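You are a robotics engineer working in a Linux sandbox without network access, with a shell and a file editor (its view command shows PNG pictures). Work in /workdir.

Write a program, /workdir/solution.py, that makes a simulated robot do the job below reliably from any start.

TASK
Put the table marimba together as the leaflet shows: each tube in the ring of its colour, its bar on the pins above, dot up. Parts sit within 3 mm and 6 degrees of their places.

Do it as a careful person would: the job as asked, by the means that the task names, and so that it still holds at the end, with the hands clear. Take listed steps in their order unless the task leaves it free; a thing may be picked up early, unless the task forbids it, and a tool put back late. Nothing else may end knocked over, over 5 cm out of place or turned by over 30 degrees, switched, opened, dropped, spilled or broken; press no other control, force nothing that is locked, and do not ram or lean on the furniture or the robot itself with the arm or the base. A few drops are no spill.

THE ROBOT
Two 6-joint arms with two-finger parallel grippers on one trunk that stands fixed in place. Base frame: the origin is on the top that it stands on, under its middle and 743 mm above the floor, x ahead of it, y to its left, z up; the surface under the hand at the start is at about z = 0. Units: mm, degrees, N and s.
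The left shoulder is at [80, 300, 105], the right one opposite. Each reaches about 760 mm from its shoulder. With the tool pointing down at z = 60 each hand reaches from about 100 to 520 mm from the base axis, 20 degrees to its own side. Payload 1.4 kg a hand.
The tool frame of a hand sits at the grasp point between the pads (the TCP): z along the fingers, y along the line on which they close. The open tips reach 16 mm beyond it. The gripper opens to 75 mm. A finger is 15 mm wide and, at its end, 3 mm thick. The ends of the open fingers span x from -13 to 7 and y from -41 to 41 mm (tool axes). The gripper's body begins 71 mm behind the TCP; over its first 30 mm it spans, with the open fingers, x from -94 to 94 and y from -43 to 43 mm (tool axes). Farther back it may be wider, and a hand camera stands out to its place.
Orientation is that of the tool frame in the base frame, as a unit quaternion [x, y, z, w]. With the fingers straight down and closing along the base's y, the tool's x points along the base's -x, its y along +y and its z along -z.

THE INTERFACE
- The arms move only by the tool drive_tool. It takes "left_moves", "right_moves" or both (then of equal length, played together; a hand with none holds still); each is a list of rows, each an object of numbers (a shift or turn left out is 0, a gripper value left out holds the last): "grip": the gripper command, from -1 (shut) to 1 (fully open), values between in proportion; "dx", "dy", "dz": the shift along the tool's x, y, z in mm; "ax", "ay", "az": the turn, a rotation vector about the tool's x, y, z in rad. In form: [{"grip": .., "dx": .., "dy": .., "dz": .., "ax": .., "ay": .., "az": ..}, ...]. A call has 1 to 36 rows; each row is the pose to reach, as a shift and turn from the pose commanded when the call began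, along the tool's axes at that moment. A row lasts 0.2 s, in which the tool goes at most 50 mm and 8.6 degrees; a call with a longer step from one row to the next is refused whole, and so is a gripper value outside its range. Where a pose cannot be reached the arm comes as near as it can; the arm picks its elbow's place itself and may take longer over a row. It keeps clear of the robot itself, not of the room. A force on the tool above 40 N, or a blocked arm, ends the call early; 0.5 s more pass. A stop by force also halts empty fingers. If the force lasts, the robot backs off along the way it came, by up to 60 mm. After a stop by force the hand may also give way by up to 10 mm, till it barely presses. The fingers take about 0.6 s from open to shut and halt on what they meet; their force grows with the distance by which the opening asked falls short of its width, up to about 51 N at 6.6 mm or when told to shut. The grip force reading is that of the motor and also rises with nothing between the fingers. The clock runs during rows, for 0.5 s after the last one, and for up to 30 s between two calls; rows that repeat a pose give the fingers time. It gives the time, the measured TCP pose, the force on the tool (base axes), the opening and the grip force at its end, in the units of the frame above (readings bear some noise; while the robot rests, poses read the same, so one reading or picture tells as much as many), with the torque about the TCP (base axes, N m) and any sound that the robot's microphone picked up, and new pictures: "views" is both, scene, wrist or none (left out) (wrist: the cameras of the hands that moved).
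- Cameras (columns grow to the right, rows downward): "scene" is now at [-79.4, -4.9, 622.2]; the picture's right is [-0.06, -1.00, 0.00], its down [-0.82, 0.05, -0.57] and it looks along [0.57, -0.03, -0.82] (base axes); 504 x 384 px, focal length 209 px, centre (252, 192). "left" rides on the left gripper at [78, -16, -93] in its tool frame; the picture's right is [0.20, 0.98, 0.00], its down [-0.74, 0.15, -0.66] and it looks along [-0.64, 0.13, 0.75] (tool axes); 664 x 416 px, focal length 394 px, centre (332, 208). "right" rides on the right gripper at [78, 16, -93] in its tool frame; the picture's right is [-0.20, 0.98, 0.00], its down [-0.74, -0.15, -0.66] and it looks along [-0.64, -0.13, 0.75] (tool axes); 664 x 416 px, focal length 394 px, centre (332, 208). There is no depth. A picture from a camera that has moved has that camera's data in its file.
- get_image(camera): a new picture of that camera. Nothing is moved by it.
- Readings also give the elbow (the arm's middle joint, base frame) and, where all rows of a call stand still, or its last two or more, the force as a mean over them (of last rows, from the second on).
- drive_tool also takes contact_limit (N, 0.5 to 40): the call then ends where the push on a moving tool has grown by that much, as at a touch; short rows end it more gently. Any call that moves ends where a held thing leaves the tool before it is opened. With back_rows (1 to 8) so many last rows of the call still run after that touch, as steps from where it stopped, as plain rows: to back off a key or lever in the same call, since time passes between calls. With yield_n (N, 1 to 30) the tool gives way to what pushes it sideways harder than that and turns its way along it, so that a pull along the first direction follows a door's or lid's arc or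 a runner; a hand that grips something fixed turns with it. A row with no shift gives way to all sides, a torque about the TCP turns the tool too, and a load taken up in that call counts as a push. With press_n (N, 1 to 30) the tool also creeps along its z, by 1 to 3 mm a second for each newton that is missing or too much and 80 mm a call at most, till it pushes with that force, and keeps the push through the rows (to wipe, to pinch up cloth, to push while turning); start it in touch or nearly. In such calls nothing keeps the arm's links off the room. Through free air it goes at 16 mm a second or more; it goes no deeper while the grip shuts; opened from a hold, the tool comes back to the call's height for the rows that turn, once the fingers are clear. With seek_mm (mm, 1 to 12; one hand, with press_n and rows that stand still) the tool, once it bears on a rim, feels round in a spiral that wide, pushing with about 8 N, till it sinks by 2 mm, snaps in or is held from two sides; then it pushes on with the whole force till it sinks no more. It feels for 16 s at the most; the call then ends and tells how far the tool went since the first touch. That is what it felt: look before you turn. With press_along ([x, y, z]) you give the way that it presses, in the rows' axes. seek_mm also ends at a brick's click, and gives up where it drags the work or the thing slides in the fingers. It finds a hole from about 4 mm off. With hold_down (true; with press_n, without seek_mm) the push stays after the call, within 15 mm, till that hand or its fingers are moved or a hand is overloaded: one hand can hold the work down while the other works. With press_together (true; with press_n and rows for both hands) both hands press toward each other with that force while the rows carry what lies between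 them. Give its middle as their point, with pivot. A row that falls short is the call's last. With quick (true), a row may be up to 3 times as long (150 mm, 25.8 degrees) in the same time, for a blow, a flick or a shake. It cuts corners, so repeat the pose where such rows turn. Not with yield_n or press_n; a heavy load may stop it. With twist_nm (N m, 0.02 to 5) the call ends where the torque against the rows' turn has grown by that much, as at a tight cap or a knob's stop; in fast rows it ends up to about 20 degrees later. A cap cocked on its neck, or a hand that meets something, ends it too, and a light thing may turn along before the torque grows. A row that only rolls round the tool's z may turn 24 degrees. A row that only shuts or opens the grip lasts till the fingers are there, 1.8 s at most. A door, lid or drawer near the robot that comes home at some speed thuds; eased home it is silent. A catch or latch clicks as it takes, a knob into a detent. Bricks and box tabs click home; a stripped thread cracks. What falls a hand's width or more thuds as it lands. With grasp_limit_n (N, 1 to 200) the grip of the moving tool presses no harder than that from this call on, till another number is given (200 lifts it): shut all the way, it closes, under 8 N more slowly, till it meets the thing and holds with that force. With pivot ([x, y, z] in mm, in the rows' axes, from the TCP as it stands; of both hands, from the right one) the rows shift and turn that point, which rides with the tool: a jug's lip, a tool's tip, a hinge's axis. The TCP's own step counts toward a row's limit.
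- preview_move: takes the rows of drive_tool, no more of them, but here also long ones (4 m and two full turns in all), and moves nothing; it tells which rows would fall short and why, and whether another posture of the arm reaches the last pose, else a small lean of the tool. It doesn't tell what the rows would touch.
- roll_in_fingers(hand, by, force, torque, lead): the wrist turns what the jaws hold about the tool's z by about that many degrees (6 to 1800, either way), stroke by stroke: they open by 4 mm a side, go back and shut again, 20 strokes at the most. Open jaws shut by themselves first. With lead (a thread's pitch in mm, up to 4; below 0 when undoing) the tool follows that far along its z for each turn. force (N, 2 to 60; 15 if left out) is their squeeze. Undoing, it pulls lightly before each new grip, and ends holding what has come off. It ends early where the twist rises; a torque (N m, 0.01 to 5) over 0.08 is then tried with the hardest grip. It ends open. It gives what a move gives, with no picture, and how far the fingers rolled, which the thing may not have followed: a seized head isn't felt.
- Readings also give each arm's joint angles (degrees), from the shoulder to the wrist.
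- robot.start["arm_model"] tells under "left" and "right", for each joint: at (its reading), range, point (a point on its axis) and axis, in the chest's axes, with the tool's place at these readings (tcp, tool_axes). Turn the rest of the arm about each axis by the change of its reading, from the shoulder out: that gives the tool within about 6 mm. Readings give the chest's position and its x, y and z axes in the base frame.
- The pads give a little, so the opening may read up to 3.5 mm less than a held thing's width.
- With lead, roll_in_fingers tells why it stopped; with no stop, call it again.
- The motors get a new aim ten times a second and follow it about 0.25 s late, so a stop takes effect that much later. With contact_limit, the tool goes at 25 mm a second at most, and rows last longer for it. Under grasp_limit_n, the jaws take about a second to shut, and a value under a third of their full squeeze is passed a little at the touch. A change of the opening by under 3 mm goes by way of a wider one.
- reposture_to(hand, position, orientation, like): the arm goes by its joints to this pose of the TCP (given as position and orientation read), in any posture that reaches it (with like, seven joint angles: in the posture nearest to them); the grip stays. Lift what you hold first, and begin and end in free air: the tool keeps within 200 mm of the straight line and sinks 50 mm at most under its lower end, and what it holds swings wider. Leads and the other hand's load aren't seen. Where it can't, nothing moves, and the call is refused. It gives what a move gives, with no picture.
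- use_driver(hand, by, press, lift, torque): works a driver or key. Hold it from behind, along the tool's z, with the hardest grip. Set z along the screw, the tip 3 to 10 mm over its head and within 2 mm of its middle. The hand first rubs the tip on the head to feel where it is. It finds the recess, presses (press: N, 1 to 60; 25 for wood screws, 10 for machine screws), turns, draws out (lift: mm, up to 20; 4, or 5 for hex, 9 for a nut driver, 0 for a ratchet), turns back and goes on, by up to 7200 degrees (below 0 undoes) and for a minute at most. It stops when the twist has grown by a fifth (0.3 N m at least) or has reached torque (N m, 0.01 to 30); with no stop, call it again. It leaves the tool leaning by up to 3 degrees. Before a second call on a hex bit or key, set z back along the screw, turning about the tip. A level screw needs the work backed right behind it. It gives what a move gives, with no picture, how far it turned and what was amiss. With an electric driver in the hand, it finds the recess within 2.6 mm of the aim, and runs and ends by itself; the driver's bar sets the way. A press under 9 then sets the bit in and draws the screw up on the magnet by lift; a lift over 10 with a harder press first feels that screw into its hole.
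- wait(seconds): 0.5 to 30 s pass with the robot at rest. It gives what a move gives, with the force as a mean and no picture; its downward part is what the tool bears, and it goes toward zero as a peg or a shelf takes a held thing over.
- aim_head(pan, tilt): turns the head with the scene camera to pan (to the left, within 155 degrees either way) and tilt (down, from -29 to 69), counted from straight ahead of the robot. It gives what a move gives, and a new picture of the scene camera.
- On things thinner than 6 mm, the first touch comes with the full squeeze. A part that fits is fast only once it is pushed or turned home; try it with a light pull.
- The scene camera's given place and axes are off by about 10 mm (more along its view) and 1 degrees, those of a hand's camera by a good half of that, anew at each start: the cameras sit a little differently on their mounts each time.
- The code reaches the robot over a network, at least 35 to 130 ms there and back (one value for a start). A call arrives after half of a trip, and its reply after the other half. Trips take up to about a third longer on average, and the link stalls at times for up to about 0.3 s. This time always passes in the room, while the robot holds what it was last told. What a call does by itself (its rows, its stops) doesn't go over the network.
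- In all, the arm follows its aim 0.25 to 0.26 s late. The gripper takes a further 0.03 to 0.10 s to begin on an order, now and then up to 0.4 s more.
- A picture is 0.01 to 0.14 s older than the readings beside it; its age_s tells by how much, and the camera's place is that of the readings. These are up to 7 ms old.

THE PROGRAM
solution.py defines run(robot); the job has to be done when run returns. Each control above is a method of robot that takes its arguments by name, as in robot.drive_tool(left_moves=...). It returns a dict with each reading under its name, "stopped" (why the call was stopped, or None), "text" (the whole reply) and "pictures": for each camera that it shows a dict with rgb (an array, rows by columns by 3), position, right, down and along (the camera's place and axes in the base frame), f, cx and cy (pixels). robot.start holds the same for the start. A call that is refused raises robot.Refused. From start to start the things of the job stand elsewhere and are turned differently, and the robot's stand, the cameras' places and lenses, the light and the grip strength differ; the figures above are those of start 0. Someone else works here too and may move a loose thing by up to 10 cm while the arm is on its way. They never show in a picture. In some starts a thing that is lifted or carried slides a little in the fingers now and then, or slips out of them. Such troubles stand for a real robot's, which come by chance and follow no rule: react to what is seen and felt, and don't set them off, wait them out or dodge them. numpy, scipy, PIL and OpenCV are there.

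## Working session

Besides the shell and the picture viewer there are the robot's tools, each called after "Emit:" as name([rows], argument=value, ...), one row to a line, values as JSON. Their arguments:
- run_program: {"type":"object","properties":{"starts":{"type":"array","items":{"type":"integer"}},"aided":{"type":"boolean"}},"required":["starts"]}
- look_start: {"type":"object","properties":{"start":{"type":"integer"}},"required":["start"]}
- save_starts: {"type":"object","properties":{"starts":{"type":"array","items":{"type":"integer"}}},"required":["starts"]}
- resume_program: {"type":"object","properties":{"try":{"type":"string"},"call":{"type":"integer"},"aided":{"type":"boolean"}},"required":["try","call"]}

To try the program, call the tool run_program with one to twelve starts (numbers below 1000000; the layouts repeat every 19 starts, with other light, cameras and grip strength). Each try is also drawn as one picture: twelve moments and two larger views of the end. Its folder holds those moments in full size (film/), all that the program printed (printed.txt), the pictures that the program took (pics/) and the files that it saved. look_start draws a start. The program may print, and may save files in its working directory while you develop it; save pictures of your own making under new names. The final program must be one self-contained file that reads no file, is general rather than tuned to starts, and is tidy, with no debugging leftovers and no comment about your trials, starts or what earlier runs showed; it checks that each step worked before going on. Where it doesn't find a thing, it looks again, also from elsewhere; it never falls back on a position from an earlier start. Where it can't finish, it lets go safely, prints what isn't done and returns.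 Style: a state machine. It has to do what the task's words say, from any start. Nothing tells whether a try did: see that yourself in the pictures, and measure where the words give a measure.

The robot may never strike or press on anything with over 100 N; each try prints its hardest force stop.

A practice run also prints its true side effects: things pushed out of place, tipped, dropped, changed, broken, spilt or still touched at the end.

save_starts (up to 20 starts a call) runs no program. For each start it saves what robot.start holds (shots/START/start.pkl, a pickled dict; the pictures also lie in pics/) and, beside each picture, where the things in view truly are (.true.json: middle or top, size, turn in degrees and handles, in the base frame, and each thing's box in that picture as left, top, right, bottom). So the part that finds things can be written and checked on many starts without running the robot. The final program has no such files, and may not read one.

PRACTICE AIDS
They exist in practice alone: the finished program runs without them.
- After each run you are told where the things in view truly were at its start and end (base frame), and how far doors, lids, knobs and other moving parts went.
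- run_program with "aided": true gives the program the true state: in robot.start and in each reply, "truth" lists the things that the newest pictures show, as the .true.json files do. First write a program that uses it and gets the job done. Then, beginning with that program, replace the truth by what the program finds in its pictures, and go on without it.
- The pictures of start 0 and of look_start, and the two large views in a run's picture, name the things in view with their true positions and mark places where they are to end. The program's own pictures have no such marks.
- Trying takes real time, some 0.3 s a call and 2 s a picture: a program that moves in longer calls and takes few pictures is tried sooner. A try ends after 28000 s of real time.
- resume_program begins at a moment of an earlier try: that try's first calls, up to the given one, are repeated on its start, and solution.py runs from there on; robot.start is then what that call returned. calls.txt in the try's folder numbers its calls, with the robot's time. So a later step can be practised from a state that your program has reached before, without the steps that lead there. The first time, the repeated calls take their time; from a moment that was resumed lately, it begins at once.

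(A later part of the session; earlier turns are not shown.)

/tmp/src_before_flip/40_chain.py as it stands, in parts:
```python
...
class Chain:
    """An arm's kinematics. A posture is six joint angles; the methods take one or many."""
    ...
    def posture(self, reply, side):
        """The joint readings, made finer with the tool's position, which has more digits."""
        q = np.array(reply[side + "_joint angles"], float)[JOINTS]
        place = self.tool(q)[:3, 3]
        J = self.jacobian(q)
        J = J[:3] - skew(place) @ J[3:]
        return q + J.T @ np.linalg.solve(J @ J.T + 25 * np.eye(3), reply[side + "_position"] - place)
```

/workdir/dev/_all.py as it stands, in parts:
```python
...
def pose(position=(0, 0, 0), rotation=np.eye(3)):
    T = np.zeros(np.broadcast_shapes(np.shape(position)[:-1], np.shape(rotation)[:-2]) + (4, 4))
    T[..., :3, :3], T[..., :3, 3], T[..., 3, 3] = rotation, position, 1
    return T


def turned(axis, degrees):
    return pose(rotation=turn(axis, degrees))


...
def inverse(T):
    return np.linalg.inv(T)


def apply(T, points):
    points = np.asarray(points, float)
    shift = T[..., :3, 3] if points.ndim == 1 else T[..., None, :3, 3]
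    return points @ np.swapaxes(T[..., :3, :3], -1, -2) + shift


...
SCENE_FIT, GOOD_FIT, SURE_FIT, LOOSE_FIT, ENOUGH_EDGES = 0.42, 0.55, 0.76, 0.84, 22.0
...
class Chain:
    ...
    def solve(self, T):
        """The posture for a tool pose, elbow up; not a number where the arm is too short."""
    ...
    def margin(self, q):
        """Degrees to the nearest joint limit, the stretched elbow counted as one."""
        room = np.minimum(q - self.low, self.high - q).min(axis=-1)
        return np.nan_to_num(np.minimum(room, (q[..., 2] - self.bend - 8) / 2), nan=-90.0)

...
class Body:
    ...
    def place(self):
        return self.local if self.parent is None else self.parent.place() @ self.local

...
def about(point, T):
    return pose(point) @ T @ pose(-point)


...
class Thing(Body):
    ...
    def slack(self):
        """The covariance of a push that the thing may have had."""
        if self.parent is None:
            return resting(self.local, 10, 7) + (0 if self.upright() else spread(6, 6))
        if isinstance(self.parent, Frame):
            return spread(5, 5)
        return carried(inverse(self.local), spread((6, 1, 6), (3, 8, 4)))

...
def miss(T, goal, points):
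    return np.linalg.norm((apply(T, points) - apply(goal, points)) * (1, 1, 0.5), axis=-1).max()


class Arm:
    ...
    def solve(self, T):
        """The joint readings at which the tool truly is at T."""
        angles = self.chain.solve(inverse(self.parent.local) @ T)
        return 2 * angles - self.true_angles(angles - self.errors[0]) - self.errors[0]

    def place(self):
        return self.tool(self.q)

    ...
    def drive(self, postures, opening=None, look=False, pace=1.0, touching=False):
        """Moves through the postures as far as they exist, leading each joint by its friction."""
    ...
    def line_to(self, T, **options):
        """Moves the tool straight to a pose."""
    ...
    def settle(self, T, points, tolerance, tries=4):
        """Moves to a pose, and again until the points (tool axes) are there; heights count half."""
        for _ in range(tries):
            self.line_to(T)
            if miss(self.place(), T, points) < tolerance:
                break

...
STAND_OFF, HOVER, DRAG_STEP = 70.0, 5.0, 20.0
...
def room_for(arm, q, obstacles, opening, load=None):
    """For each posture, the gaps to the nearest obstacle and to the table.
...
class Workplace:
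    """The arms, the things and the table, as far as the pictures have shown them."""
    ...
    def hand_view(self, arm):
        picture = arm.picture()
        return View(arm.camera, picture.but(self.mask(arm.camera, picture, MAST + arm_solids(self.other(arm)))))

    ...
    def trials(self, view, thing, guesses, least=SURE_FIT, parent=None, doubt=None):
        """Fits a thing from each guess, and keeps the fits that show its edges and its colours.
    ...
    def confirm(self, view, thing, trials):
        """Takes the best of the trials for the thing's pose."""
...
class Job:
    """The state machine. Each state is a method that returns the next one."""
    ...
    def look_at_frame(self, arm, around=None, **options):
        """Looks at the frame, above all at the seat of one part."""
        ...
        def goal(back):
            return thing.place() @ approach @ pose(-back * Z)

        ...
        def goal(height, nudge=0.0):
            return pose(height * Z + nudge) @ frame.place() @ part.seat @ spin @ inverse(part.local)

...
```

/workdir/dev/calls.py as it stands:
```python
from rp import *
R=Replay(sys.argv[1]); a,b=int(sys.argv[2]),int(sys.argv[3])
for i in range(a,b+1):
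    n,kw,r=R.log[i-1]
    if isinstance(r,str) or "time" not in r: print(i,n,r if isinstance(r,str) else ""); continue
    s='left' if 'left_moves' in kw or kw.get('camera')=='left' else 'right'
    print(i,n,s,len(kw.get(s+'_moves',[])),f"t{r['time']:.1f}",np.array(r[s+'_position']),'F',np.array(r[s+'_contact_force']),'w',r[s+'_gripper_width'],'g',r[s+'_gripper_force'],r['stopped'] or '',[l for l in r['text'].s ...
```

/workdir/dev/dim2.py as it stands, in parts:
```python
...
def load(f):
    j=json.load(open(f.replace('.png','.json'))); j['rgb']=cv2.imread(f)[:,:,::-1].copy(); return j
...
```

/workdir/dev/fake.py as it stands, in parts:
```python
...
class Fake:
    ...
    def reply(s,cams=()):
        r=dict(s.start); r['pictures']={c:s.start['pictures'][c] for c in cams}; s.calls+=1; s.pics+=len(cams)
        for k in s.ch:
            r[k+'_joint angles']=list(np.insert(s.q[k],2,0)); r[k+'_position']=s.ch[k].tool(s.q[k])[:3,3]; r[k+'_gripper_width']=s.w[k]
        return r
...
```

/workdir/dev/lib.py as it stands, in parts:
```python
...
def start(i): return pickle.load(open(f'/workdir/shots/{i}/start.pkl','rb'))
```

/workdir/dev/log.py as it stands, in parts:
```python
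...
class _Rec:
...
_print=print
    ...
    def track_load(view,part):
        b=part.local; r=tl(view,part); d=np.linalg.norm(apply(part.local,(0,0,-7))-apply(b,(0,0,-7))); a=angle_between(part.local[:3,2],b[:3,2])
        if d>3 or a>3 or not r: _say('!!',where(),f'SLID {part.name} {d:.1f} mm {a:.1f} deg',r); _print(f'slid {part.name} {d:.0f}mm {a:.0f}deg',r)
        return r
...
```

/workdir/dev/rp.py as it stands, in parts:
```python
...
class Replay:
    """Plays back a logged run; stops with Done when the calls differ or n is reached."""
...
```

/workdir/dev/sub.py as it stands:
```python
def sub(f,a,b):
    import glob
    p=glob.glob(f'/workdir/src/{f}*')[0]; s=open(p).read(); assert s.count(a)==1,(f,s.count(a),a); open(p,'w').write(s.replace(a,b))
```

View /workdir/view/a.png

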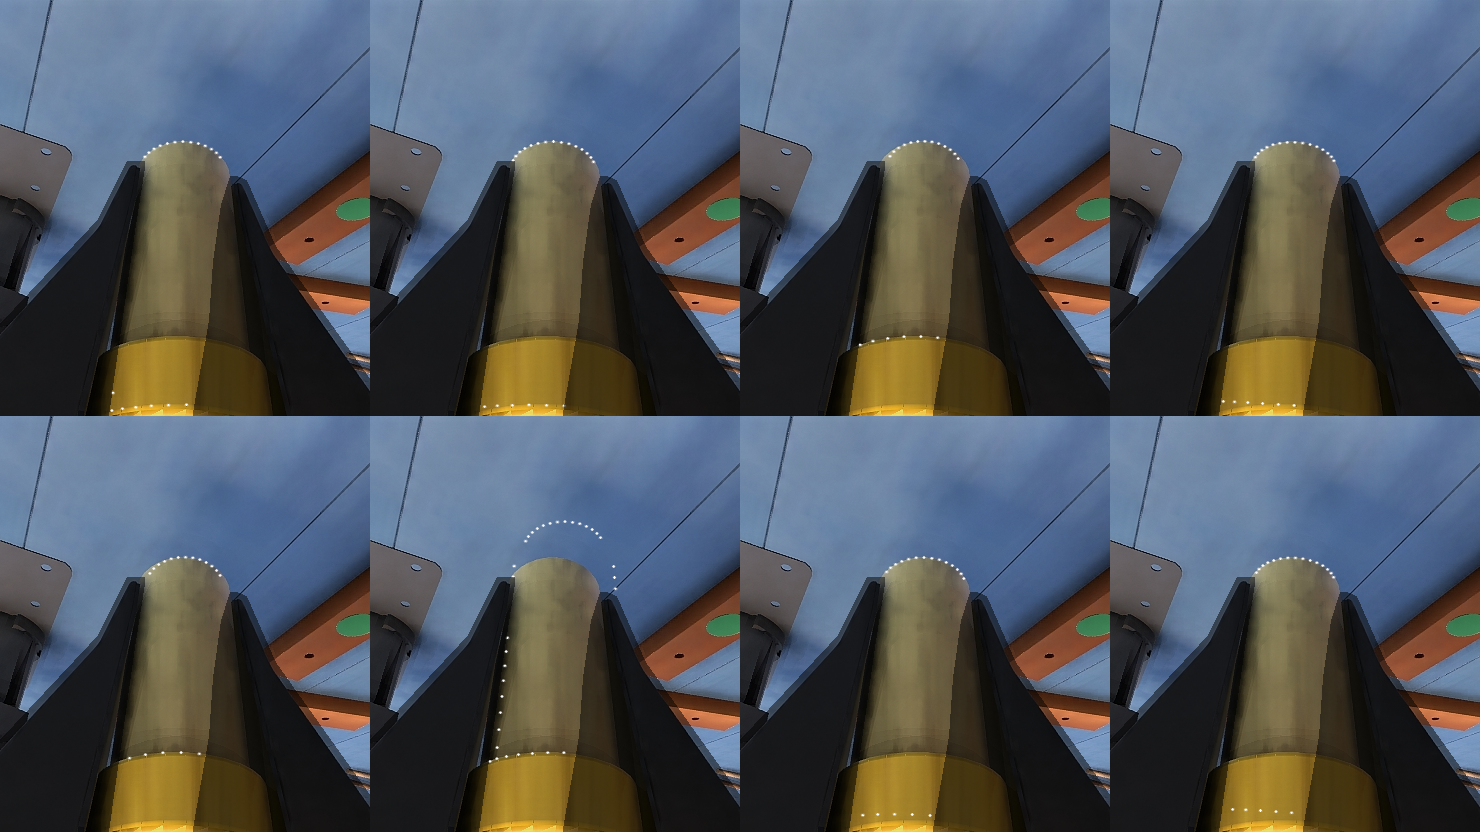

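```bash
cd /workdir/dev; cat > ed.py <<'EOF'
from sub import sub
sub('60','''        slides = [(x, 0, z) for z in np.arange(-48, 17, 4.0) for x in (-6, 0, 6)]
        for swings in (np.arange(-18, 19, 6.0), np.outer(np.arange(26, 67, 8.0), (1, -1)).ravel()):
            guesses = about(8 * Z, turned(Y, swings))[:, None] @ pose(slides) @ held
            if self.confirm(view, part, self.trials(view, part, guesses.reshape(-1, 4, 4), SURE_FIT, arm, part.slack())):
                return True
''','''        slides = pose(np.outer(np.arange(-40, 17, 4.0), Z))
        for swing in (0, 8, -8, 16, -16, 26, -26, 38, -38, 50, -50, 62, -62):
            guesses = about(8 * Z, turned(Y, swing)) @ slides @ held
            if self.confirm(view, part, self.trials(view, part, guesses, SURE_FIT, arm, part.slack())):
                return True
''')
EOF
python ed.py; python h1.py;  awk '/^\[195 /,/^\[333 /' ../runs/040_start64/trace.txt | cut -c1-110 | awk 'NR<14||NR%8==0'; python calls.py 040_start64 200 232
```

```text
039_start21 189 red tube 33.3 was True now False 9.6s q 0.13 s 13 held mid [-43.05   0.    25.13] now [-43.05   0.    25.13] true [-34.73   2.95  17.79] swing 0
039_start21 190 red tube 34.1 was True now True 1.6s q 0.91 s 105 held mid [-38.02  -0.01  17.61] now [-15.39  -3.3   41.79] true [-17.37   0.98  41.89] swing 41
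039_start21 314 green tube 33.7 was False now True 0.5s q 0.79 s 50 held mid [25.81  0.    1.51] now [27.42 -0.45  2.92] true [23.19  2.95  7.68] swing 1
039_start33 110 orange tube 29.9 was False now True 1.1s q 0.93 s 61 held mid [ 7.77  0.   31.82] now [13.18 -0.18 -0.46] true [13.65 -1.39  0.16] swing 6
039_start33 112 orange tube 29.9 was False now True 1.0s q 0.92 s 60 held mid [ 7.77  0.   31.82] now [13.14 -0.18 -0.45] true [13.73 -1.43 -0.06] swing 6
039_start33 113 orange tube 29.9 was False now True 1.0s q 0.76 s 49 held mid [ 7.77  0.   31.82] now [12.63 -0.32 -0.15] true [12.67 -2.25 -0.35] swing 6
040_start63 87 yellow tube 28.7 was False now False 9.8s q 0.03 s 3 held mid [ 2.48  0.   25.63] now [ 2.48  0.   25.63] true [ -1.8    1.85 -14.91] swing 0
040_start63 89 yellow tube 28.7 was False now False 11.6s q 0.02 s 2 held mid [ 2.48  0.   25.63] now [ 2.48  0.   25.63] true [ -2.49   1.82 -15.85] swing 0
040_start63 90 yellow tube 28.7 was False now False 15.1s q 0.01 s 1 held mid [ 2.48  0.   25.63] now [ 2.48  0.   25.63] true [ -0.13   2.06 -14.95] swing 0
040_start65 117 red tube 30.0 was True now True 1.7s q 0.98 s 58 held mid [ 9.82  0.   37.46] now [16.33  0.01  7.21] true [21.36 -4.69  4.95] swing 8
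[195 545s] seat
     [196 556s] track orange bar True q 0.67 s 69 err [ 8.4 -7.8  0.4] yaw 0.3
     [196 556s] track frame True q 0.55 s 27 err [ 8.7 -6.8 -0.3] yaw -0.6
     [201 563s] track orange bar True q 0.68 s 70 err [ 9.  -6.7  1. ] yaw -0.4
     [201 563s] track frame True q 0.60 s 55 err [ 8.7 -6.8 -0.3] yaw -0.6
     [207 571s] track orange bar True q 0.70 s 73 err [ 8.  -7.2  0.1] yaw -0.5
     [207 571s] track frame None  err [ 8.7 -6.8 -0.3] yaw -0.6
     [213 579s] track orange bar True q 0.72 s 75 err [ 7.2 -8.6  0.5] yaw -0.9
     [213 579s] track frame True q 0.60 s 64 err [ 8.8 -6.8 -0.3] yaw -0.6
     [219 587s] track orange bar True q 0.71 s 74 err [ 6.9 -7.4  1.3] yaw -0.8
     [219 587s] track frame True q 0.68 s 68 err [ 8.8 -6.8 -0.3] yaw -0.6
     [227 599s] track orange bar True q 0.66 s 69 err [ 8.8 -6.2  0.8] yaw -0.3
     [227 599s] track frame True q 0.67 s 62 err [ 8.9 -6.8 -0.3] yaw -0.6
     [239 616s] track orange bar True q 0.72 s 75 err [ 6.8 -8.2  1.3] yaw -0.5
     [265 652s] track orange bar True q 0.68 s 70 err [ 9.3 -6.3  0.4] yaw -0.8
     [291 688s] track orange bar True q 0.71 s 74 err [ 7.6 -7.4  1.1] yaw -0.6
     [317 724s] track orange bar True q 0.69 s 72 err [ 7.3 -7.8  1.4] yaw -0.6
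200 drive_tool left 4 t562.7 [350.6 -49.5 190.1] F [ 1.2 -1.  -0.5] w 35.4 g 51.8  
201 get_image 
202 drive_tool left 4 t565.3 [353.8 -53.8 190.6] F [-0.1 -0.2 -2.1] w 35.4 g 52.0  
203 drive_tool left 4 t566.7 [352.8 -50.8 189.9] F [-1.5  2.2 -2.7] w 35.4 g 50.9  
204 drive_tool left 4 t568.1 [352.9 -51.1 190.4] F [-0.3  0.  -0.8] w 35.4 g 51.8  
205 drive_tool left 4 t569.5 [352.5 -51.4 190.3] F [ 1.  -0.3 -0.6] w 35.4 g 51.8  
206 drive_tool left 4 t570.9 [353.4 -51.  188.9] F [-0.1 -1.9 -0.2] w 35.4 g 51.9  
207 get_image 
208 drive_tool left 4 t573.5 [352.2 -50.7 189.7] F [-1.4  2.2 -2.4] w 35.4 g 51.5  
209 drive_tool left 4 t574.9 [353.9 -53.8 192.7] F [ 0.3  0.7 -1.3] w 35.4 g 52.0  
210 drive_tool left 4 t576.2 [351.9 -49.9 187.3] F [-0.6  0.7 -1.6] w 35.4 g 51.6  
211 drive_tool left 4 t577.6 [353.8 -53.6 188.1] F [-0.3  1.4 -1.4] w 35.4 g 51.7  
212 drive_tool left 4 t579.0 [352.6 -52.9 190.2] F [ 0.5 -0.1 -1. ] w 35.4 g 51.6  
213 get_image 
214 drive_tool left 4 t581.4 [352.4 -51.8 190.1] F [-0.1  2.1 -1.4] w 35.4 g 51.9  
215 drive_tool left 4 t582.8 [353.3 -53.9 186.8] F [-0.4  2.2 -2.2] w 35.4 g 51.6  
216 drive_tool left 4 t584.2 [352.6 -54.  188.2] F [ 0.2 -0.2 -1.4] w 35.4 g 51.9  
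217 drive_tool left 4 t585.5 [353.6 -52.1 190.3] F [ 1.  -2.6 -0.4] w 35.4 g 51.7  
218 drive_tool left 4 t586.9 [351.9 -53.5 188.6] F [-1.1  0.7 -1.8] w 35.4 g 51.5  
219 get_image 
220 drive_tool left 4 t589.4 [352.4 -52.4 193.2] F [-0.5  1.9 -1.8] w 35.4 g 51.6  
221 drive_tool left 4 t590.8 [352.3 -54.2 186.5] F [ 0.8 -0.6 -0.1] w 35.4 g 51.4  
222 drive_tool left 4 t592.2 [353.2 -53.  188.7] F [-0.5  0.7 -1.7] w 35.4 g 51.8  
223 drive_tool left 4 t593.6 [351.5 -53.5 193.5] F [ 1.  -0.8 -0.4] w 35.4 g 51.5  
224 drive_tool left 4 t595.0 [353.5 -53.6 186.6] F [-0.9  0.2 -1.2] w 35.4 g 51.8  
225 drive_tool left 7 t596.9 [350.8 -52.3 185.1] F [ 1.3 -0.5  1.8] w 35.4 g 51.4  
226 drive_tool left 6 t598.7 [353.  -52.1 191.1] F [-1.1  1.2 -1.8] w 35.4 g 51.9  
227 get_image 
228 drive_tool left 4 t601.8 [353.9 -53.8 184.8] F [-0.3  0.  -2. ] w 35.4 g 51.8  
229 drive_tool left 4 t603.1 [353.3 -51.3 190.1] F [ 0.   1.  -2.4] w 35.4 g 52.2  
230 drive_tool left 4 t604.5 [352.7 -53.  189.7] F [-0.1  1.1 -1.2] w 35.4 g 52.1  
231 drive_tool left 4 t605.9 [354.  -52.3 189.3] F [ 0.4 -0.5 -0.1] w 35.4 g 52.1  
232 drive_tool left 4 t607.3 [352.3 -51.2 188.6] F [ 0.4 -1.8 -0.6] w 35.4 g 51.9  
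```

```bash
cd /workdir/dev; cat > t3.py <<'EOF'
from rp import *
R=Replay('040_start64'); c=Chain(R.start,'left'); print(c.low,c.high)
for i in range(196,226):
    n,kw,r=R.log[i-1]
    if n=='drive_tool':
        row=kw['left_moves'][-1]
        print(i,c.posture(r,'left'),np.array([row[k] for k in('dx','dy','dz')]),np.degrees([row[k] for k in('ax','ay','az')]), [l for l in r['text'].split('\n') if 'short' in l or 'limit' in l])
EOF
python t3.py; cat ../src/40_chain.py; cat ../src/55_plan.py
```

```text
[-148.  -88.    2.  -88.    2. -118.] [173. 118. 175.  88. 178. 118.]
196 [ 60.03  32.92  46.41  82.8  130.19  66.4 ] [-127.26 -283.19 -117.3 ] [ -5.31  -3.99 -12.54] []
197 [ 59.71  38.91  40.61  88.01 129.7   66.7 ] [13.38  1.01 17.49] [-3.72  3.02  2.74] []
198 [ 59.68  39.31  39.13  88.13 129.3   66.19] [-4.14 -2.54 -4.15] [ 1.38 -0.31 -0.24] []
199 [ 59.71  39.08  40.59  87.29 129.3   66.5 ] [ 0.85  2.35 -0.76] [-0.16  0.1  -0.77] []
200 [ 59.6   38.81  40.12  88.12 129.2   66.6 ] [-2.13  2.15 -3.36] [0.04 0.02 0.09] []
202 [ 59.56  38.82  40.21  86.7  129.21  66.3 ] [ 0.23 -5.29  7.42] [-0.14 -0.67  0.43] []
203 [ 59.48  39.09  39.8   87.71 129.21  66.1 ] [1.75 3.75 1.2 ] [-1.07  0.19  0.31] []
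204 [ 59.51  39.12  39.63  87.82 129.39  66.7 ] [ 0.05 -1.98 -0.85] [ 0.47 -0.25 -0.67] []
205 [ 59.59  39.1   39.7   87.8  129.4   66.6 ] [-1.03  1.26 -3.06] [ 0.44 -0.    0.69] []
206 [ 59.47  39.    40.23  87.34 129.4   66.49] [-1.39  0.52 -0.89] [ 0.24  0.08 -0.23] []
208 [ 59.59  39.11  39.82  87.82 129.4   66.2 ] [ 1.99 -1.96 -0.25] [0.02 0.26 0.37] []
209 [ 59.59  39.12  39.22  87.32 129.4   66.6 ] [-0.62 -3.59  1.27] [ 0.46 -0.02 -1.39] []
210 [ 59.5   39.08  40.36  87.87 129.21  66.51] [5.2  5.61 4.23] [-1.43  0.67  1.85] []
211 [ 59.52  39.2   40.1   86.89 129.19  66.1 ] [-4.16 -5.73 -2.22] [ 1.12 -0.99 -0.69] []
212 [ 59.67  39.12  39.72  87.41 129.31  66.2 ] [-1.12  3.49 -3.91] [-0.37 -0.15 -0.54] []
214 [ 59.61  39.33  39.31  88.1  129.39  66.9 ] [ 2.23 -0.82  4.01] [-0.45  0.32  0.  ] []
215 [ 59.62  39.81  39.29  87.68 129.29  66.6 ] [ 1.72 -1.46  0.82] [0.5  0.26 0.72] []
216 [ 59.71  39.72  39.11  87.81 129.29  66.6 ] [-4.89  2.   -6.87] [ 0.85 -0.31 -0.68] []
217 [ 59.46  39.21  39.51  87.6  129.21  66.5 ] [-1.41  1.16  0.48] [-0.03  0.02 -0.22] []
218 [ 59.72  38.61  40.99  86.59 129.19  66.4 ] [ 3.83 -2.27  0.46] [-0.07 -0.11  0.47] []
220 [ 59.62  39.33  38.61  88.29 129.29  66.6 ] [ 0.69 -0.06  3.31] [-0.85  0.19 -0.23] []
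221 [ 59.73  39.21  40.42  86.92 129.29  66.7 ] [ 3.02 -1.83  1.81] [0.27 0.15 0.2 ] []
222 [ 59.57  39.38  39.61  87.43 129.21  66.29] [-2.16  2.09 -1.64] [-0.13  0.21  0.55] []
223 [ 59.77  39.3   38.58  88.28 129.21  66.8 ] [-1.52  0.09 -5.18] [ 0.53 -0.27 -1.01] []
224 [ 59.57  39.24  40.32  86.9  129.2   66.4 ] [0.07 0.26 4.51] [-0.16 -0.13  0.63] []
225 [ 59.8   35.39  47.5   82.11 129.3   66.6 ] [10.8   6.36  5.44] [-0.99  0.32  0.58] []


# ---------------------------------------------------------------- the arms

JOINTS = [0, 1, 3, 4, 5, 6]


class Chain:
    """An arm's kinematics. A posture is six joint angles; the methods take one or many."""

    def __init__(self, start, side):
        model = start["arm_model"][side]
        chest = np.array(start["chest position"])
        at, points = np.array(model["at"])[JOINTS], np.array(model["point"])[JOINTS] + chest
        tool = pose(model["tcp"] + chest, np.array(model["tool_axes"]).T)
        wrist = points[5] + tool[:3, 2] * ((points[4] - points[5]) @ tool[:3, 2])
        forearm = points[3] - points[2]
        self.sign = 1 if side == "left" else -1
        self.low, self.high = np.array(model["range"])[JOINTS].T
        self.foot = np.array([points[0, 0], points[0, 1], points[1, 2]])
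        self.shoulder = np.linalg.norm((points[1] - points[0])[:2])
        self.lengths = np.linalg.norm([points[2] - points[1], forearm, wrist - points[3]], axis=1)
        self.bend = at[1] + at[2] - angle_between(forearm, Z)
        self.tip = -apply(inverse(tool), wrist)
        self.axes = np.array([-self.sign * Z, Y, Y, Y, -self.sign * X, -self.sign * Z])

    def links(self, q):
        """The poses of the six links, each with its origin on its joint, and of the tool."""
        angles = np.asarray(q, float) + [0, 0, -self.bend, self.bend, -90, 0]
        shifts = [self.foot, self.shoulder * X, *(length * Z for length in self.lengths), 0 * Z]
        T, result = np.eye(4), []
        for j in range(6):
            T = T @ pose(shifts[j], turn(self.axes[j], angles[..., j]))
            result.append(T)
        return result + [T @ pose(self.tip)]

    def tool(self, q):
        return self.links(q)[6]

    def jacobian(self, q):
        """The tool's twist in base axes for a degree of each joint."""
        columns = [adjoint(T)[:, 3:] @ axis for T, axis in zip(self.links(q), self.axes)]
        return np.radians(np.array(columns).T)

    def solve(self, T):
        """The posture for a tool pose, elbow up; not a number where the arm is too short."""
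        upper, fore, short = self.lengths
        wrist = apply(T, -self.tip) - self.foot
        heading = np.arctan2(wrist[..., 1], wrist[..., 0])
        R = turn(Z, -np.degrees(heading)) @ T[..., :3, :3]
        pitch = np.arctan2(R[..., 0, 2], R[..., 2, 2]) % (2 * np.pi)
        lean = np.degrees(np.arcsin(np.clip(R[..., 1, 2], -1, 1)))
        R = turn(X, lean) @ turn(Y, -np.degrees(pitch)) @ R
        out = np.hypot(wrist[..., 0], wrist[..., 1]) - self.shoulder - short * np.sin(pitch)
        up = wrist[..., 2] - short * np.cos(pitch)
        cosine = (out ** 2 + up ** 2 - upper ** 2 - fore ** 2) / (2 * upper * fore)
        fold = np.arccos(np.where(np.abs(cosine) <= 1, cosine, np.nan))
        lift = np.degrees(np.arctan2(out, up) - np.arctan2(fore * np.sin(fold), upper + fore * np.cos(fold)))
        elbow = np.degrees(fold) + self.bend
        return np.stack([-self.sign * np.degrees(heading), lift, elbow, np.degrees(pitch) - lift - elbow,
                         90 + self.sign * lean, -self.sign * yaw_of(R)], axis=-1)

    def margin(self, q):
        """Degrees to the nearest joint limit, the stretched elbow counted as one."""
        room = np.minimum(q - self.low, self.high - q).min(axis=-1)
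        return np.nan_to_num(np.minimum(room, (q[..., 2] - self.bend - 8) / 2), nan=-90.0)

    def posture(self, reply, side):
        """The joint readings, made finer with the tool's position, which has more digits."""
        q = np.array(reply[side + "_joint angles"], float)[JOINTS]
        place = self.tool(q)[:3, 3]
        J = self.jacobian(q)
        J = J[:3] - skew(place) @ J[3:]
        return q + J.T @ np.linalg.solve(J @ J.T + 25 * np.eye(3), reply[side + "_position"] - place)


# ---------------------------------------------------------------- planning

STAND_OFF, HOVER, DRAG_STEP = 70.0, 5.0, 20.0
GUARD_HEIGHT, GUARD_RADIUS, GUARD_GAP = 45.0, 50.0, 10.0
HANDLE = (END_IN + END_OUT) / 2
FOOTPRINT = np.array([(x, y, 12) for x in np.linspace(-END_OUT, END_OUT, 12) for y in np.linspace(-END_HALF, END_HALF, 7)])
LANDMARKS = np.array([(seat_x(i), side * rail_y(seat_x(i)), RAIL_Z) for i in range(5) for side in (-1, 0, 1)])
MAST = [cylinder(0, 0, 0, 70, 58)] + moved(pose(30 * X) @ turned(Y, -19), [cylinder(0, 0, 0, 620, 27)])
HEAD = [cylinder(-165, 0, 570, 720, 110)]


def arm_foot(arm, plate=14.0, radius=45.0):
    x, y, _ = arm.chain.foot
    return [cylinder(x, y, 0, 150, radius), box((x - 38, y - 102, 0), (x + 38, y + 102, plate))]


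def arm_solids(arm, q=None):
    """Coarse solids around a whole arm, as it stands or in another posture."""
    centres, radii = arm_balls(arm, arm.q if q is None else q, 75.0)
    large = np.r_[np.flatnonzero(radii > 21), 0, len(FINGER_BALLS), len(FINGER_BALLS) - 1, 2 * len(FINGER_BALLS) - 1]
    sizes = np.maximum(radii[large] + 10, 35)
    return arm_foot(arm) + [cylinder(x, y, z - r, z + r, r) for (x, y, z), r in zip(centres[large], sizes)]


def hand_balls(arm, opening, load=None):
    finger = FINGER_BALLS + [0, opening / 2, 0, 0]
    held = [] if load is None else [np.c_[apply(load.local, load.balls[:, :3]), load.balls[:, 3]]]
    return np.vstack([finger, finger * [1, -1, 1, 1], HAND_BALLS * [1, arm.chain.sign, 1, 1], *held])


def arm_balls(arm, q, opening, load=None):
    """Centres and radii of the balls that cover the arm and what it holds; those of the hand come first."""
    links = [arm.parent.local @ T for T in arm.chain.links(arm.true_angles(q))]
    groups = [(links[6], hand_balls(arm, opening, load))] + [(links[j], LINK_BALLS[j]) for j in (3, 2, 1)]
    return (np.concatenate([apply(T, balls[:, :3]) for T, balls in groups], axis=-2),
            np.concatenate([balls[:, 3] for _, balls in groups]))


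def room_for(arm, q, obstacles, opening, load=None):
    """For each posture, the gaps to the nearest obstacle and to the table.

    The robot keeps its hands, where it reads them to be, well off its feet; that counts as an obstacle too.
    """
    centres, radii = arm_balls(arm, q, opening, load)
    gaps = (clearance(centres, obstacles, 90.0) - radii).min(axis=-1)
    as_read = apply(arm.chain.tool(q), hand_balls(arm, opening, load)[:, :3])
    guard = arm_foot(arm, GUARD_HEIGHT, GUARD_RADIUS)
    feet = clearance(as_read, guard + moved(pose(-2 * arm.chain.foot[1] * Y), guard), 120.0) - radii[:-9] - GUARD_GAP
    hand, sizes = centres[..., :-6, :], radii[:-6]
    upper_arm = np.linalg.norm(hand[..., None, :] - centres[..., None, -3:-1, :], axis=-1) - sizes[:, None] - 48
    gaps = np.minimum(gaps, np.minimum(feet.min(axis=-1), upper_arm.min(axis=(-1, -2))))
    return gaps, (hand[..., 2] - sizes).min(axis=-1)


def tilt_of(tool):
    return angle_between(tool[..., :3, 2], -Z)


def stretch_costs(arm, tools, obstacles, opening, least_gap=4.0, most_askew=0.25):
    """How awkward each sequence of tool poses (along the first axis) is; infinite where it can't be done."""
    costs = np.full(tools.shape[1:-2], np.inf)
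    index = np.flatnonzero((tilt_of(tools[0]) < 69) & (np.abs(tools[0, ..., 2, 1]) < most_askew))
    tools = tools.reshape(len(tools), -1, 4, 4)[:, index]
    q = arm.solve(tools)
    margin = arm.chain.margin(q).min(axis=0)
    index, tools, q, margin = index[margin > 2], tools[:, margin > 2], q[:, margin > 2], margin[margin > 2]
    awkward = (tilt_of(tools[0]) / 27) ** 2 + 4 * np.clip(1 - margin / 10, 0, 1) ** 2
    if obstacles is not None and len(index):
        gap, height = (v.min(axis=0) for v in room_for(arm, q, obstacles, opening))
        crowding = 4 * np.clip(1 - gap / 25, 0, 1) ** 2 + ((q[0, :, 4] - 90) / 50) ** 2
        awkward += np.where((gap > least_gap) & (height > 0), crowding, np.inf)
    costs.flat[index] = awkward
    return costs


def travel_cost(a, b):
    return np.linalg.norm((a - b) * (1, 1, 1, 0.6, 0.4, 0.3), axis=-1)


def sway(arm, q):
    """Degrees by which the load would lean in each posture."""
    return angle_between((arm.tool(q) @ arm.load.local)[..., :3, 2], Z) if arm.load else np.zeros(q.shape[:-1])


def raised(arm, tool, key, rise):
    """The posture with the tool higher, tipped outward about a point (tool axes) if need be; NaN if there is none."""
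    point = apply(tool, key) + rise * Z
    axis = unit(np.cross(point - arm.chain.foot, Z))
    q = arm.solve(pose(point) @ turned(axis, np.arange(0, 40, 2.0)) @ pose(rise * Z - point) @ tool)
    possible = arm.chain.margin(q) > 1.5
    return q[possible.argmax()] if possible.any() else np.full(6, np.nan)


def sharpness(cameras, picture, points):
    """From 0 to 1, how well a hand's camera at each pose shows each point."""
    Q = apply(inverse(cameras), points)
    rays = cameras[..., None, :3, 3] - points
    distance = np.linalg.norm(rays, axis=-1)
    return (picture.open_at(picture.project(Q), 25) * (Q[..., 2] > 60) * np.clip((720 - distance) / 480, 0, 1)
            * np.clip((rays[..., 2] / distance - 0.42) / 0.3, 0, 1))


def trail(start, end, heading, steps):
    """The frame's poses while one end board is led along a straight line and the other trails."""
    poses = [start]
    for _ in range(steps):
        handle = apply(poses[-1], end * HANDLE * X) + DRAG_STEP * turn(Z, heading)[:, 0]
        axis = end * unit(handle - apply(poses[-1], -end * HANDLE * X))
        poses.append(flat_pose(*(handle - end * HANDLE * axis), np.degrees(np.arctan2(axis[1], axis[0]))))
    return np.array(poses)
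```

```bash
cd /workdir/dev; cat ../src/65_planner.py; python -c "
from lib import *
c=Chain(start(0),'left'); print(c.bend,c.lengths)"
```

```text
# An errand takes a part to a spot on the table or, for None, to its seat. The open tool comes to approach,
# and shuts on the width, which brings it to grasp (both in the part's axes).
Errand = namedtuple("Errand", "cost part arm grasp approach opening width spot")
# A drag leads the frame through poses with the tool at grasp (the frame's axes).
Drag = namedtuple("Drag", "cost arm grasp poses")
LAST_RESORT, DEAD_END = 55.0, 200.0
NO_ERRAND, NO_DRAG = Errand(np.inf, *[None] * 7), Drag(np.inf, *[None] * 3)


def plain_errand(cost, part, arm, g, approach, spot=None):
    return Errand(cost, part, arm, part.grasps[g], approach, part.opening(approach), part.width, spot)


def cheapest(options):
    return min(options, key=lambda option: option.cost)


def shortened(path, clear):
    """The path without the postures that can be skipped."""
    kept = [0]
    while kept[-1] < len(path) - 1:
        skips = (n for n in range(len(path) - 1, kept[-1] + 1, -1) if clear(path[[kept[-1], n]]))
        kept.append(next(skips, kept[-1] + 1))
    return path[kept]


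class Planner:
    """Chooses arms, grasps, spots and viewpoints. Costs tell how awkward they are."""

    HAND_POINTS = np.array([(0, 0, 0), (-90, 0, -70), (0, 60, -70)], float)

    def __init__(self, work):
        self.work, self.rng = work, np.random.default_rng(0)
        self.snags = []

    def snag_costs(self, tools):
        """Costs that keep the hand away from the poses in which a grasp has failed."""
        offsets = (apply(tools, self.HAND_POINTS) - apply(snag, self.HAND_POINTS) for snag in self.snags)
        return sum(25 * np.exp(-(np.linalg.norm(offset, axis=-1).max(axis=-1) / 35) ** 2) for offset in offsets)

    def picking(self, arm, part, place, *ignored, slanted=True):
        """For each grasp: the cost of taking the part from a place, and the tool's best pose in the part's axes."""
        obstacles = self.work.obstacles(arm, part, *ignored)
        best, approaches = np.full(len(part.grasps), np.inf), part.grasps.copy()
        for slant, slant_cost in part.slants if slanted else part.slants[:1]:
            index = np.flatnonzero(best > slant_cost + 1)
            centres = pose(part.grasps[index, :3, 3])
            tools = part.spins[:, None] @ centres @ slant @ inverse(centres) @ part.grasps[index]
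            at = place @ tools
            stretch = np.array([at, at @ pose(-STAND_OFF * Z), pose(30 * Z) @ at])
            costs = stretch_costs(arm, stretch, obstacles, part.opening(slant)) + slant_cost + self.snag_costs(at)
            better = costs.min(axis=0) < best[index]
            best[index[better]] = costs.min(axis=0)[better]
            approaches[index[better]] = tools[costs.argmin(axis=0), np.arange(len(index))][better]
        return best, approaches

    def seating(self, arm, part, grasps, frame, rough=False):
        """For each grasp: the cost of seating the part, and its best spin."""
        at = frame @ part.seat @ part.spins[:, None] @ grasps
        stretch = np.array([pose((part.entry + HOVER) * Z) @ at, pose(part.release(grasps)[:, None] * Z) @ at])
        obstacles = None
        if not rough:
            earlier = self.work.parts[:self.work.parts.index(part)]
            inside = [solid for other in earlier for solid in moved(other.seat, other.solids)] + Frame.solids
            obstacles = self.work.obstacles(arm, self.work.frame, part, *earlier) + moved(frame, inside)
        costs = stretch_costs(arm, stretch, obstacles, RELEASE_OPENING, -1.0) + (tilt_of(grasps) / 25) ** 2
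        costs = np.where(part.release(grasps) < 26, costs, np.inf)
        if not rough:
            lens = arm.outlook()
            Q = apply(inverse(stretch[0] @ arm.camera.local) @ frame, LANDMARKS)
            costs += 6 * np.exp(-(lens.open_at(lens.project(Q)) & (Q[..., 2] > 30)).sum(axis=-1) / 3)
        return costs.min(axis=0), part.spins[costs.argmin(axis=0)]

    def seat_costs(self, part, frame, rough=False):
        return np.array([self.seating(arm, part, part.grasps, frame, rough)[0] for arm in self.work.arms]) + part.grasp_costs

    def direct(self, part):
        """The errand that takes the part straight to its seat."""
        seats, options = self.seat_costs(part, self.work.frame.place()), [NO_ERRAND]
        for arm, seat in zip(self.work.arms, seats):
            costs, approaches = self.picking(arm, part, part.place())
            g = (costs + seat).argmin()
            options.append(plain_errand(costs[g] + seat[g], part, arm, g, approaches[g]))
        return cheapest(options)

    def free_spots(self, part, rests, avoid):
        """Poses for the part on bare table, always drawn in the same order, and how crowded each is."""
        work, table, rng = self.work, self.work.table, np.random.default_rng(0)
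        room = table.room(table.seen & ~table.bare) * table.within(np.array(work.footholds))
        cells = rng.permutation(table.GRID.reshape(-1, 3))
        yaws, ways = rng.uniform(0, 360, len(cells)), rng.integers(len(rests), size=len(cells))
        index = np.flatnonzero(table.at(table.bare & (room > 35), cells))[:2000]
        spots = flat_pose(*cells[index].T, yaws[index]) @ rests[ways[index]]
        points = apply(spots, part.balls[:, :3])
        obstacles = MAST + work.fences + work.solids(part) + avoid + [s for arm in work.arms for s in arm_foot(arm)]
        gaps = (clearance(points, obstacles, 110.0) - part.balls[:, 3]).min(axis=1)
        free = (gaps > 30) & (table.at(room, points).min(axis=1) > 30)
        return spots[free], 3 * np.clip(1 - gaps[free] / 90, 0, 1)

    def relay(self, part, frame, avoid):
        """The first errand on the easiest way, by spots on the table, to the seat in the frame at that pose."""
        arms, best = self.work.arms, NO_ERRAND
        picks = [self.picking(arm, part, part.place()) for arm in arms]
        first = np.array([costs for costs, _ in picks]) + part.grasp_costs / 2
        seats = self.seat_costs(part, frame)
        spots, crowding = self.free_spots(part, part.rests[:1] if part.upright() else part.rests, avoid)
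        holds = []
        for n in range(1, min(len(spots), 240) + 1):
            if np.isinf(first.min()) or best.cost < 12 + n / 5:
                break
            holds.append([self.picking(arm, part, spots[n - 1], slanted=False)[0] for arm in arms])
            if n % 40 == 0 or n == len(spots):
                there = np.array(holds).reshape(n, -1)
                hops = np.array([(there + costs + np.tile(part.grasp_costs, 2) / 2).min(axis=1) for costs in there]) + 6
                onward = np.minimum((there + seats.ravel()).min(axis=1), DEAD_END) + crowding[:n]
                for _ in range(3):
                    onward = np.minimum(onward, (hops + onward).min(axis=1) + crowding[:n])
                costs = first + np.array(holds) + onward[:, None, None]
                k, a, g = np.unravel_index(costs.argmin(), costs.shape)
                best = plain_errand(costs[k, a, g], part, arms[a], g, picks[a][1][g], spots[k])
        return best

    def rescue(self, part):
        """The errand that gets hold of a badly lying part in any way, with the fingers barely open."""
        options = [NO_ERRAND]
        for arm, (grasps, width) in itertools.product(self.work.arms, part.last_resorts()):
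            at, opening = part.place() @ grasps, width + 9
            stretch = np.array([at @ pose(-back * Z) for back in (0, 20, 45, STAND_OFF)] + [pose(30 * Z) @ at])
            costs = stretch_costs(arm, stretch, self.work.obstacles(arm, part), opening, -1.0, 1.0) + self.snag_costs(at)
            costs += LAST_RESORT + part.looseness(grasps)
            g = costs.argmin()
            options.append(Errand(costs[g], part, arm, grasps[g], grasps[g], opening, width, None))
        return cheapest(options)

    def make_room(self, part):
        """The errand that takes away one of the neighbours which keep both hands from the part."""
        work, points = self.work, apply(part.place(), part.balls[:, :3])
        neighbours = sorted(set(work.loose()) - {part}, key=lambda other: clearance(points, other.obstacles(), 200.0).min())
        for n in range(1, min(len(neighbours), 4) + 1):
            then = min(self.picking(arm, part, part.place(), *neighbours[:n])[0].min() for arm in work.arms)
            if then < 25:
                keep_free = [cylinder(*part.place()[:2, 3], 0, 100, 120)]
                errand = cheapest(self.relay(other, work.frame.place(), keep_free) for other in neighbours[:n])
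                return errand._replace(cost=LAST_RESORT + then + errand.cost)
        return NO_ERRAND

    def setting_down(self, arm, spot):
        """The pose for what the arm holds: the spot if that can be reached, else a free one, else where it came from."""
        part = arm.load
        spots, costs = (values[:120] for values in self.free_spots(part, part.rests, []))
        costs = costs + 10 * (spots[:, 2, 2] < 0.9)
        if spot is not None:
            spots, costs = np.r_[[spot], spots], np.r_[-20, costs]
        places, leaning = part.layings(spots)
        at = places @ inverse(part.local)
        stretch = np.array([at, at @ pose(-40 * Z), pose(30 * Z) @ at])
        costs = costs[:, None] + leaning + self.snag_costs(at)
        costs = costs + stretch_costs(arm, stretch, self.work.obstacles(arm), arm.opening + 14, most_askew=0.7)
        if not np.isfinite(costs).any():
            return part.last_seen
        return places[np.unravel_index(costs.argmin(), costs.shape)]

    def turning_over(self, arm):
        """The tool's poses that lay a bar, held from its underside, on a free spot with its dot up, and the spot."""
        part = arm.load
        spots, crowding = (values[:100] for values in self.free_spots(part, part.rests[:1], []))
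        spots, crowding = (spots[:, None] @ part.spins).reshape(-1, 4, 4), np.repeat(crowding, 2)
        arcs, steepness = part.topplings(inverse(part.local))
        arcs = spots[:, None] @ arcs[:, None]
        stretch = np.r_[arcs[::-1], [arcs[-1] @ pose(-40 * Z), pose(30 * Z) @ arcs[0]]]
        costs = stretch_costs(arm, stretch, self.work.obstacles(arm), arm.opening + 14, most_askew=0.5)
        costs += crowding[:, None] + steepness
        if not np.isfinite(costs).any():
            return None, None
        k, way = np.unravel_index(costs.argmin(), costs.shape)
        return arcs[:, k, way], spots[k]

    def reach_cost(self, frame):
        """How awkward the worst of the seats that are left would be with the frame at that pose."""
        loose = self.work.loose()
        bars = [part for part in loose if isinstance(part, Bar)]
        return max(self.seat_costs(part, frame, rough=True).min() for part in {loose[0], *bars[::2], loose[-1]})

    def swept(self, poses):
        return [solid for T in poses for solid in moved(T, [box((-END_OUT, -END_HALF, 0), (END_OUT, END_HALF, PIN_Z))])]

    def in_the_way(self, poses):
        """The parts that the frame would meet."""
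        first, later = self.swept(poses[:1]), self.swept(poses[1:])
        gaps = {part: [(clearance(apply(part.place(), part.balls[:, :3]), solids) - part.balls[:, 3]).min()
                       for solids in (first, later)] for part in self.work.loose()}
        return [part for part, (now, then) in gaps.items() if then < min(20, now - 3)]

    def drag(self):
        """The least pull at an end board that brings every seat within easy reach."""
        work, table, start = self.work, self.work.table, self.work.frame.place()
        room = table.room(table.seen & ~table.bare)
        fixed = MAST + work.fences + [solid for arm in work.arms for solid in arm_foot(arm)]
        best = NO_DRAG
        for end, swerve in itertools.product((1, -1), range(-105, 106, 15)):
            poses = trail(start, end, yaw_of(start) + 90 * (1 - end) + swerve, 15)
            points = apply(poses, FOOTPRINT)
            gaps = np.minimum(clearance(points, fixed), table.at(room, points)).min(axis=1)
            grasps = np.array([flat_pose(end * HANDLE, 0, 0, side) @ pinch(0 * Z, pitch, 0 * Z)
                               for side in (90, -90) for pitch in range(-20, 41, 10)])
            grasps = pose((SHELF_Z + 2.5 - tip_height(grasps))[:, None] * Z) @ grasps
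            for n in range(2, len(poses)):
                stretch = np.r_[poses[:n + 1, None] @ grasps, poses[[0, n], None] @ grasps @ pose(-35 * Z)]
                obstacles = [work.obstacles(arm, work.frame, *work.frame.seated) for arm in work.arms]
                holds = np.array([stretch_costs(arm, stretch, solids, BOARD_OPENING) for arm, solids in zip(work.arms, obstacles)])
                cost = holds.min() / 2 + n / 4 + abs(swerve) / 90 + 1.5 * len(self.in_the_way(poses[:n + 1]))
                if gaps[n] < min(22, gaps[0] - 6) or cost >= best.cost:
                    break
                a, g = np.unravel_index(holds.argmin(), holds.shape)
                best = cheapest([best, Drag(cost + 2 * self.reach_cost(poses[n]), work.arms[a], grasps[g], poses[:n + 1])])
        return best

    def candidate_paths(self, arm, goal):
        """The straight way and many that rise or swerve, the shortest first.

        A load is best kept level, low and in the open.
        """
        ends, n = np.array([arm.q, goal]), 400
        sizes = np.r_[0, self.rng.uniform(0.05, 1, n - 1)][:, None, None]
        rises = self.rng.uniform((0, -40, -30, -20, 0, 0), (0, 0, 20, 10, 0, 0), (n, 2, 6))
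        swerves = self.rng.normal(size=(n, 3, 6)) * (10, 15, 15, 15, 20, 20)
        swerves *= self.rng.random((n, 3, 1)) < [[0.2], [0.5], [0.2]]
        vias = ends + sizes * rises
        vias = np.stack([vias[:, 0], vias.mean(axis=1), vias[:, 1]], axis=1) + sizes * swerves
        vias = np.clip(vias, np.minimum(arm.chain.low + 3, ends.min(axis=0)), np.maximum(arm.chain.high - 3, ends.max(axis=0)))
        paths = np.concatenate([np.tile(ends[0], (n, 1, 1)), vias, np.tile(ends[1], (n, 1, 1))], axis=1)
        costs = travel_cost(paths[:, 1:], paths[:, :-1]).sum(axis=1) + sway(arm, vias).max(axis=1)
        if arm.load:
            points = arm.tool(vias)[..., :3, 3]
            costs += (points[..., 2] / 4 - clearance(points, self.work.fences, 170.0) / 2).mean(axis=1)
        return paths[np.argsort(costs)]

    def winding_path(self, arm, goal, clear):
        """A way found by growing a tree of clear steps from either end, or None."""
        trees, bounds = ([[arm.q]], [[goal]]), np.array([arm.q, goal, arm.PARKED])
        low = np.maximum(bounds.min(axis=0) - (20, 40, 30, 30, 20, 30), arm.chain.low)
        high = np.minimum(bounds.max(axis=0) + (20, 10, 30, 10, 20, 30), arm.chain.high)

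        def nearest(tree, q):
            return tree[travel_cost(np.array([way[-1] for way in tree]), q).argmin()]

        for n in range(3000):
            target = self.rng.uniform(low, high)
            way = nearest(trees[n % 2], target)
            step = way[-1] + (target - way[-1]) * min(1, self.rng.uniform(5, 35) / travel_cost(way[-1], target))
            if clear([way[-1], step]):
                trees[n % 2].append(way + [step])
                other = nearest(trees[1 - n % 2], step)
                if clear([step, other[-1]]):
                    path = np.array(way + [step] + other[::-1])
                    return shortened(path[::-1] if n % 2 else path, clear)
        return None

    def path(self, arm, goal):
        """Postures that lead to the goal clear of everything and above whatever may be on the table, or None."""
        obstacles, ends = self.work.obstacles(arm), np.array([arm.q, goal])
        standing = [TUBE_LENGTHS[part.index] for part in self.work.loose() if isinstance(part, Tube) and part is not arm.load]
        end_gaps, end_heights = room_for(arm, ends, obstacles, arm.opening, arm.load)
        end_tips = arm.tool(ends)[:, :3, 3]

        def clear(path, wanted=15, slope=0.05, floor=40):
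            q = densified(path, 2.5)
            if arm.chain.margin(q).min() < min(2.0, arm.chain.margin(ends).min()) - 0.1:
                return False
            away = np.linalg.norm(arm.tool(q)[:, None, :3, 3] - end_tips, axis=2)
            gaps, heights = room_for(arm, q, obstacles, arm.opening, arm.load)
            return (np.all(gaps > np.minimum(wanted, (end_gaps - 3 + slope * away).min(axis=1)))
                    and np.all(heights > np.minimum(floor, (end_heights - 3 + 2 * slope * away).min(axis=1))))

        paths = self.candidate_paths(arm, goal)
        for demands in ((30, 0.2, 20 + max([35] + standing)), ()):
            for path in paths:
                if clear(path, *demands):
                    return path
        return self.winding_path(arm, goal, clear)

    def lookouts(self, arm, points, weights, then=None, roll=(-110, 110), height=135.0):
        """Safe postures from which the hand's camera sees much of the points, best first: (gain, posture)."""
        q = self.rng.uniform((-115, -45, 25, 10, 35, roll[0]), (130, 55, 140, 85, 145, roll[1]), (5000, 6))
        if then is not None:
            q[2000:] = then + self.rng.normal(size=(3000, 6)) * (12, 18, 18, 20, 20, 30)
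        q = q[(arm.chain.margin(q) > 3) & (np.abs(arm.chain.tool(q)[:, 2, 3] - height - 130) < 130) & (sway(arm, q) < 22)]
        cameras = arm.tool(q) @ arm.camera.local
        seen = sharpness(cameras, arm.outlook(), points)
        detours = travel_cost(arm.q, q) / 1000 + (0 if then is None else travel_cost(q, then) / 120)
        order = np.argsort(-(seen @ weights) * np.exp(-detours))[:400]
        obstacles = self.work.obstacles(arm)
        gaps, heights = room_for(arm, q[order], obstacles, arm.opening, arm.load)
        order = order[(gaps > 40) & (heights > height)][:30]
        screens = MAST + moved(self.work.frame.place(), FRAME_SOLIDS) + arm_foot(arm)
        gains = [(seen[i] * ~hidden(cameras[i, :3, 3], points, screens)) @ weights * np.exp(-detours[i]) for i in order]
        return sorted(zip(gains, q[order]), key=lambda option: -option[0])
13.748510016457033 [264.04 252.27  73.93]
```

```bash
cd /workdir/dev; cat > ed.py <<'EOF'
from sub import sub
sub('50','''    def drive(self, postures, opening=None, look=False, pace=1.0, touching=False):''','''    def drive(self, postures, opening=None, look=False, pace=1.0, touching=False, **options):''')
sub('50','''look and k + 36 >= len(aims))''','''look and k + 36 >= len(aims), **options)''')
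sub('50','''        if reply["stopped"]:
            raise''','''        if reply["stopped"] and "contact_limit" not in options:
            raise''')
sub('70','''        """Puts the held part on the table."""''','''        """Puts the held part on the table, by feel if the picture does not show how it is held."""''')
sub('70','''        work.track_load(work.hand_view(arm), part)
        keys = apply(part.local, part.keys)
        arm.settle(pose(6 * Z) @ place @ inverse(part.local), keys, 1.5)
        arm.line_to(pose(-1.5 * Z) @ place @ inverse(part.local), pace=0.3, touching=True)
''','''        if work.track_load(work.hand_view(arm), part):
            arm.settle(pose(6 * Z) @ place @ inverse(part.local), apply(part.local, part.keys), 1.5)
            arm.line_to(pose(-1.5 * Z) @ place @ inverse(part.local), pace=0.3, touching=True)
        else:
            _, height = room_for(arm, arm.q, [], arm.opening)
            arm.line_to(pose(-min(height, 85) * Z) @ arm.place(), pace=0.2, touching=True, contact_limit=10)
''')
sub('70','''            if seen is False or seen is None and attempt == 0:
                self.look_at_frame(arm, around=part, then=arm.q, height=115.0)
            elif miss(above, goal(part.entry + HOVER), np.r_[keys, self.FINGERTIPS]) < 8:
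                break
''','''            now = goal(part.entry + HOVER)
            if seen is False or seen is None and attempt == 0:
                self.look_at_frame(arm, around=part, then=arm.q, height=115.0)
            elif miss(above, now, np.r_[keys, self.FINGERTIPS]) < 8 and arm.chain.margin(arm.solve(now)) > 1.5:
                break
''')
EOF
python ed.py; cat e12.py; cat mk.sh; cat > e13.py <<'EOF'

_tl=Workplace.track_load; _bad={}
def _track_load(w,view,part):
    if part.name in('red tube','yellow tube','orange bar') and _bad.get(part.name,'new')=='new':
        _bad[part.name]='on'; part.local=part.local@pose(({'red tube':-40,'yellow tube':8,'orange bar':-15}[part.name])*Z)
    if _bad.get(part.name)=='on': return False
    return _tl(w,view,part)
Workplace.track_load=_track_load
_lg=Job.let_go
def _let_go(s,arm,*a):
    if _bad.get(arm.load.name)=='on': _bad[arm.load.name]='done'; _print('felt',arm.load.name,s.robot.last['stopped'],arm.force)
    return _lg(s,arm,*a)
Job.let_go=_let_go
EOF
./mk.sh dev/log.py dev/e13.py 2>&1 || (cd ..; dev/mk.sh dev/log.py dev/e13.py)
```

```text
def run(robot):
    rec=_Rec(robot); job=Job(rec); _instrument(job,rec); w=job.work; rng=np.random.default_rng(int(abs(robot.start['left_position'][0])*1000)+1)
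    todo={p:rng.uniform(0.15,1.0) for p in w.parts if rng.random()<0.45}
    for arm in w.arms:
        def mk(arm,send):
            def s2(aims,opening=None,look=False,**o):
                if arm.load in todo and len(aims)>10 and opening is None:
                    k=int(todo.pop(arm.load)*len(aims)); aims=aims[:k+4]; rows=[]
                    for i,step in enumerate(inverse(arm.chain.tool(arm.aim))@arm.chain.tool(np.array(aims))):
                        rows.append(dict(zip(("dx","dy","dz","ax","ay","az"),np.r_[step[:3,3],Rotation.from_matrix(step[:3,:3]).as_rotvec()].tolist())))
                        if i>=min(k,len(aims)-1): rows[-1]['grip']=0.1
                    r=rec.drive_tool(**{arm.side+'_moves':rows}); arm.read(r); arm.aim=np.array(aims[-1]) if not r['stopped'] else arm.q.copy()
                    send([arm.aim]*5,41); send([arm.aim]*5,0)
                    raise Trouble('FORCED '+arm.load.name)
                return send(aims,opening,look,**o)
            return s2
        arm.send=mk(arm,arm.send)
    try: job.run()
    except Exception:
        _say(_tb.format_exc()); _print(_tb.format_exc()[-900:])
    finally:
        open('trace.txt','w').write('\n'.join(_LINES)+'\n'); _pk.dump((robot.start,rec.log),open('log.pkl','wb'))
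#!/bin/bash
# usage: mk.sh extra.py ...
cd /workdir; cat src/*.py "$@" > solution.py; python -m py_compile solution.py && wc -l solution.py
2552 solution.py
```

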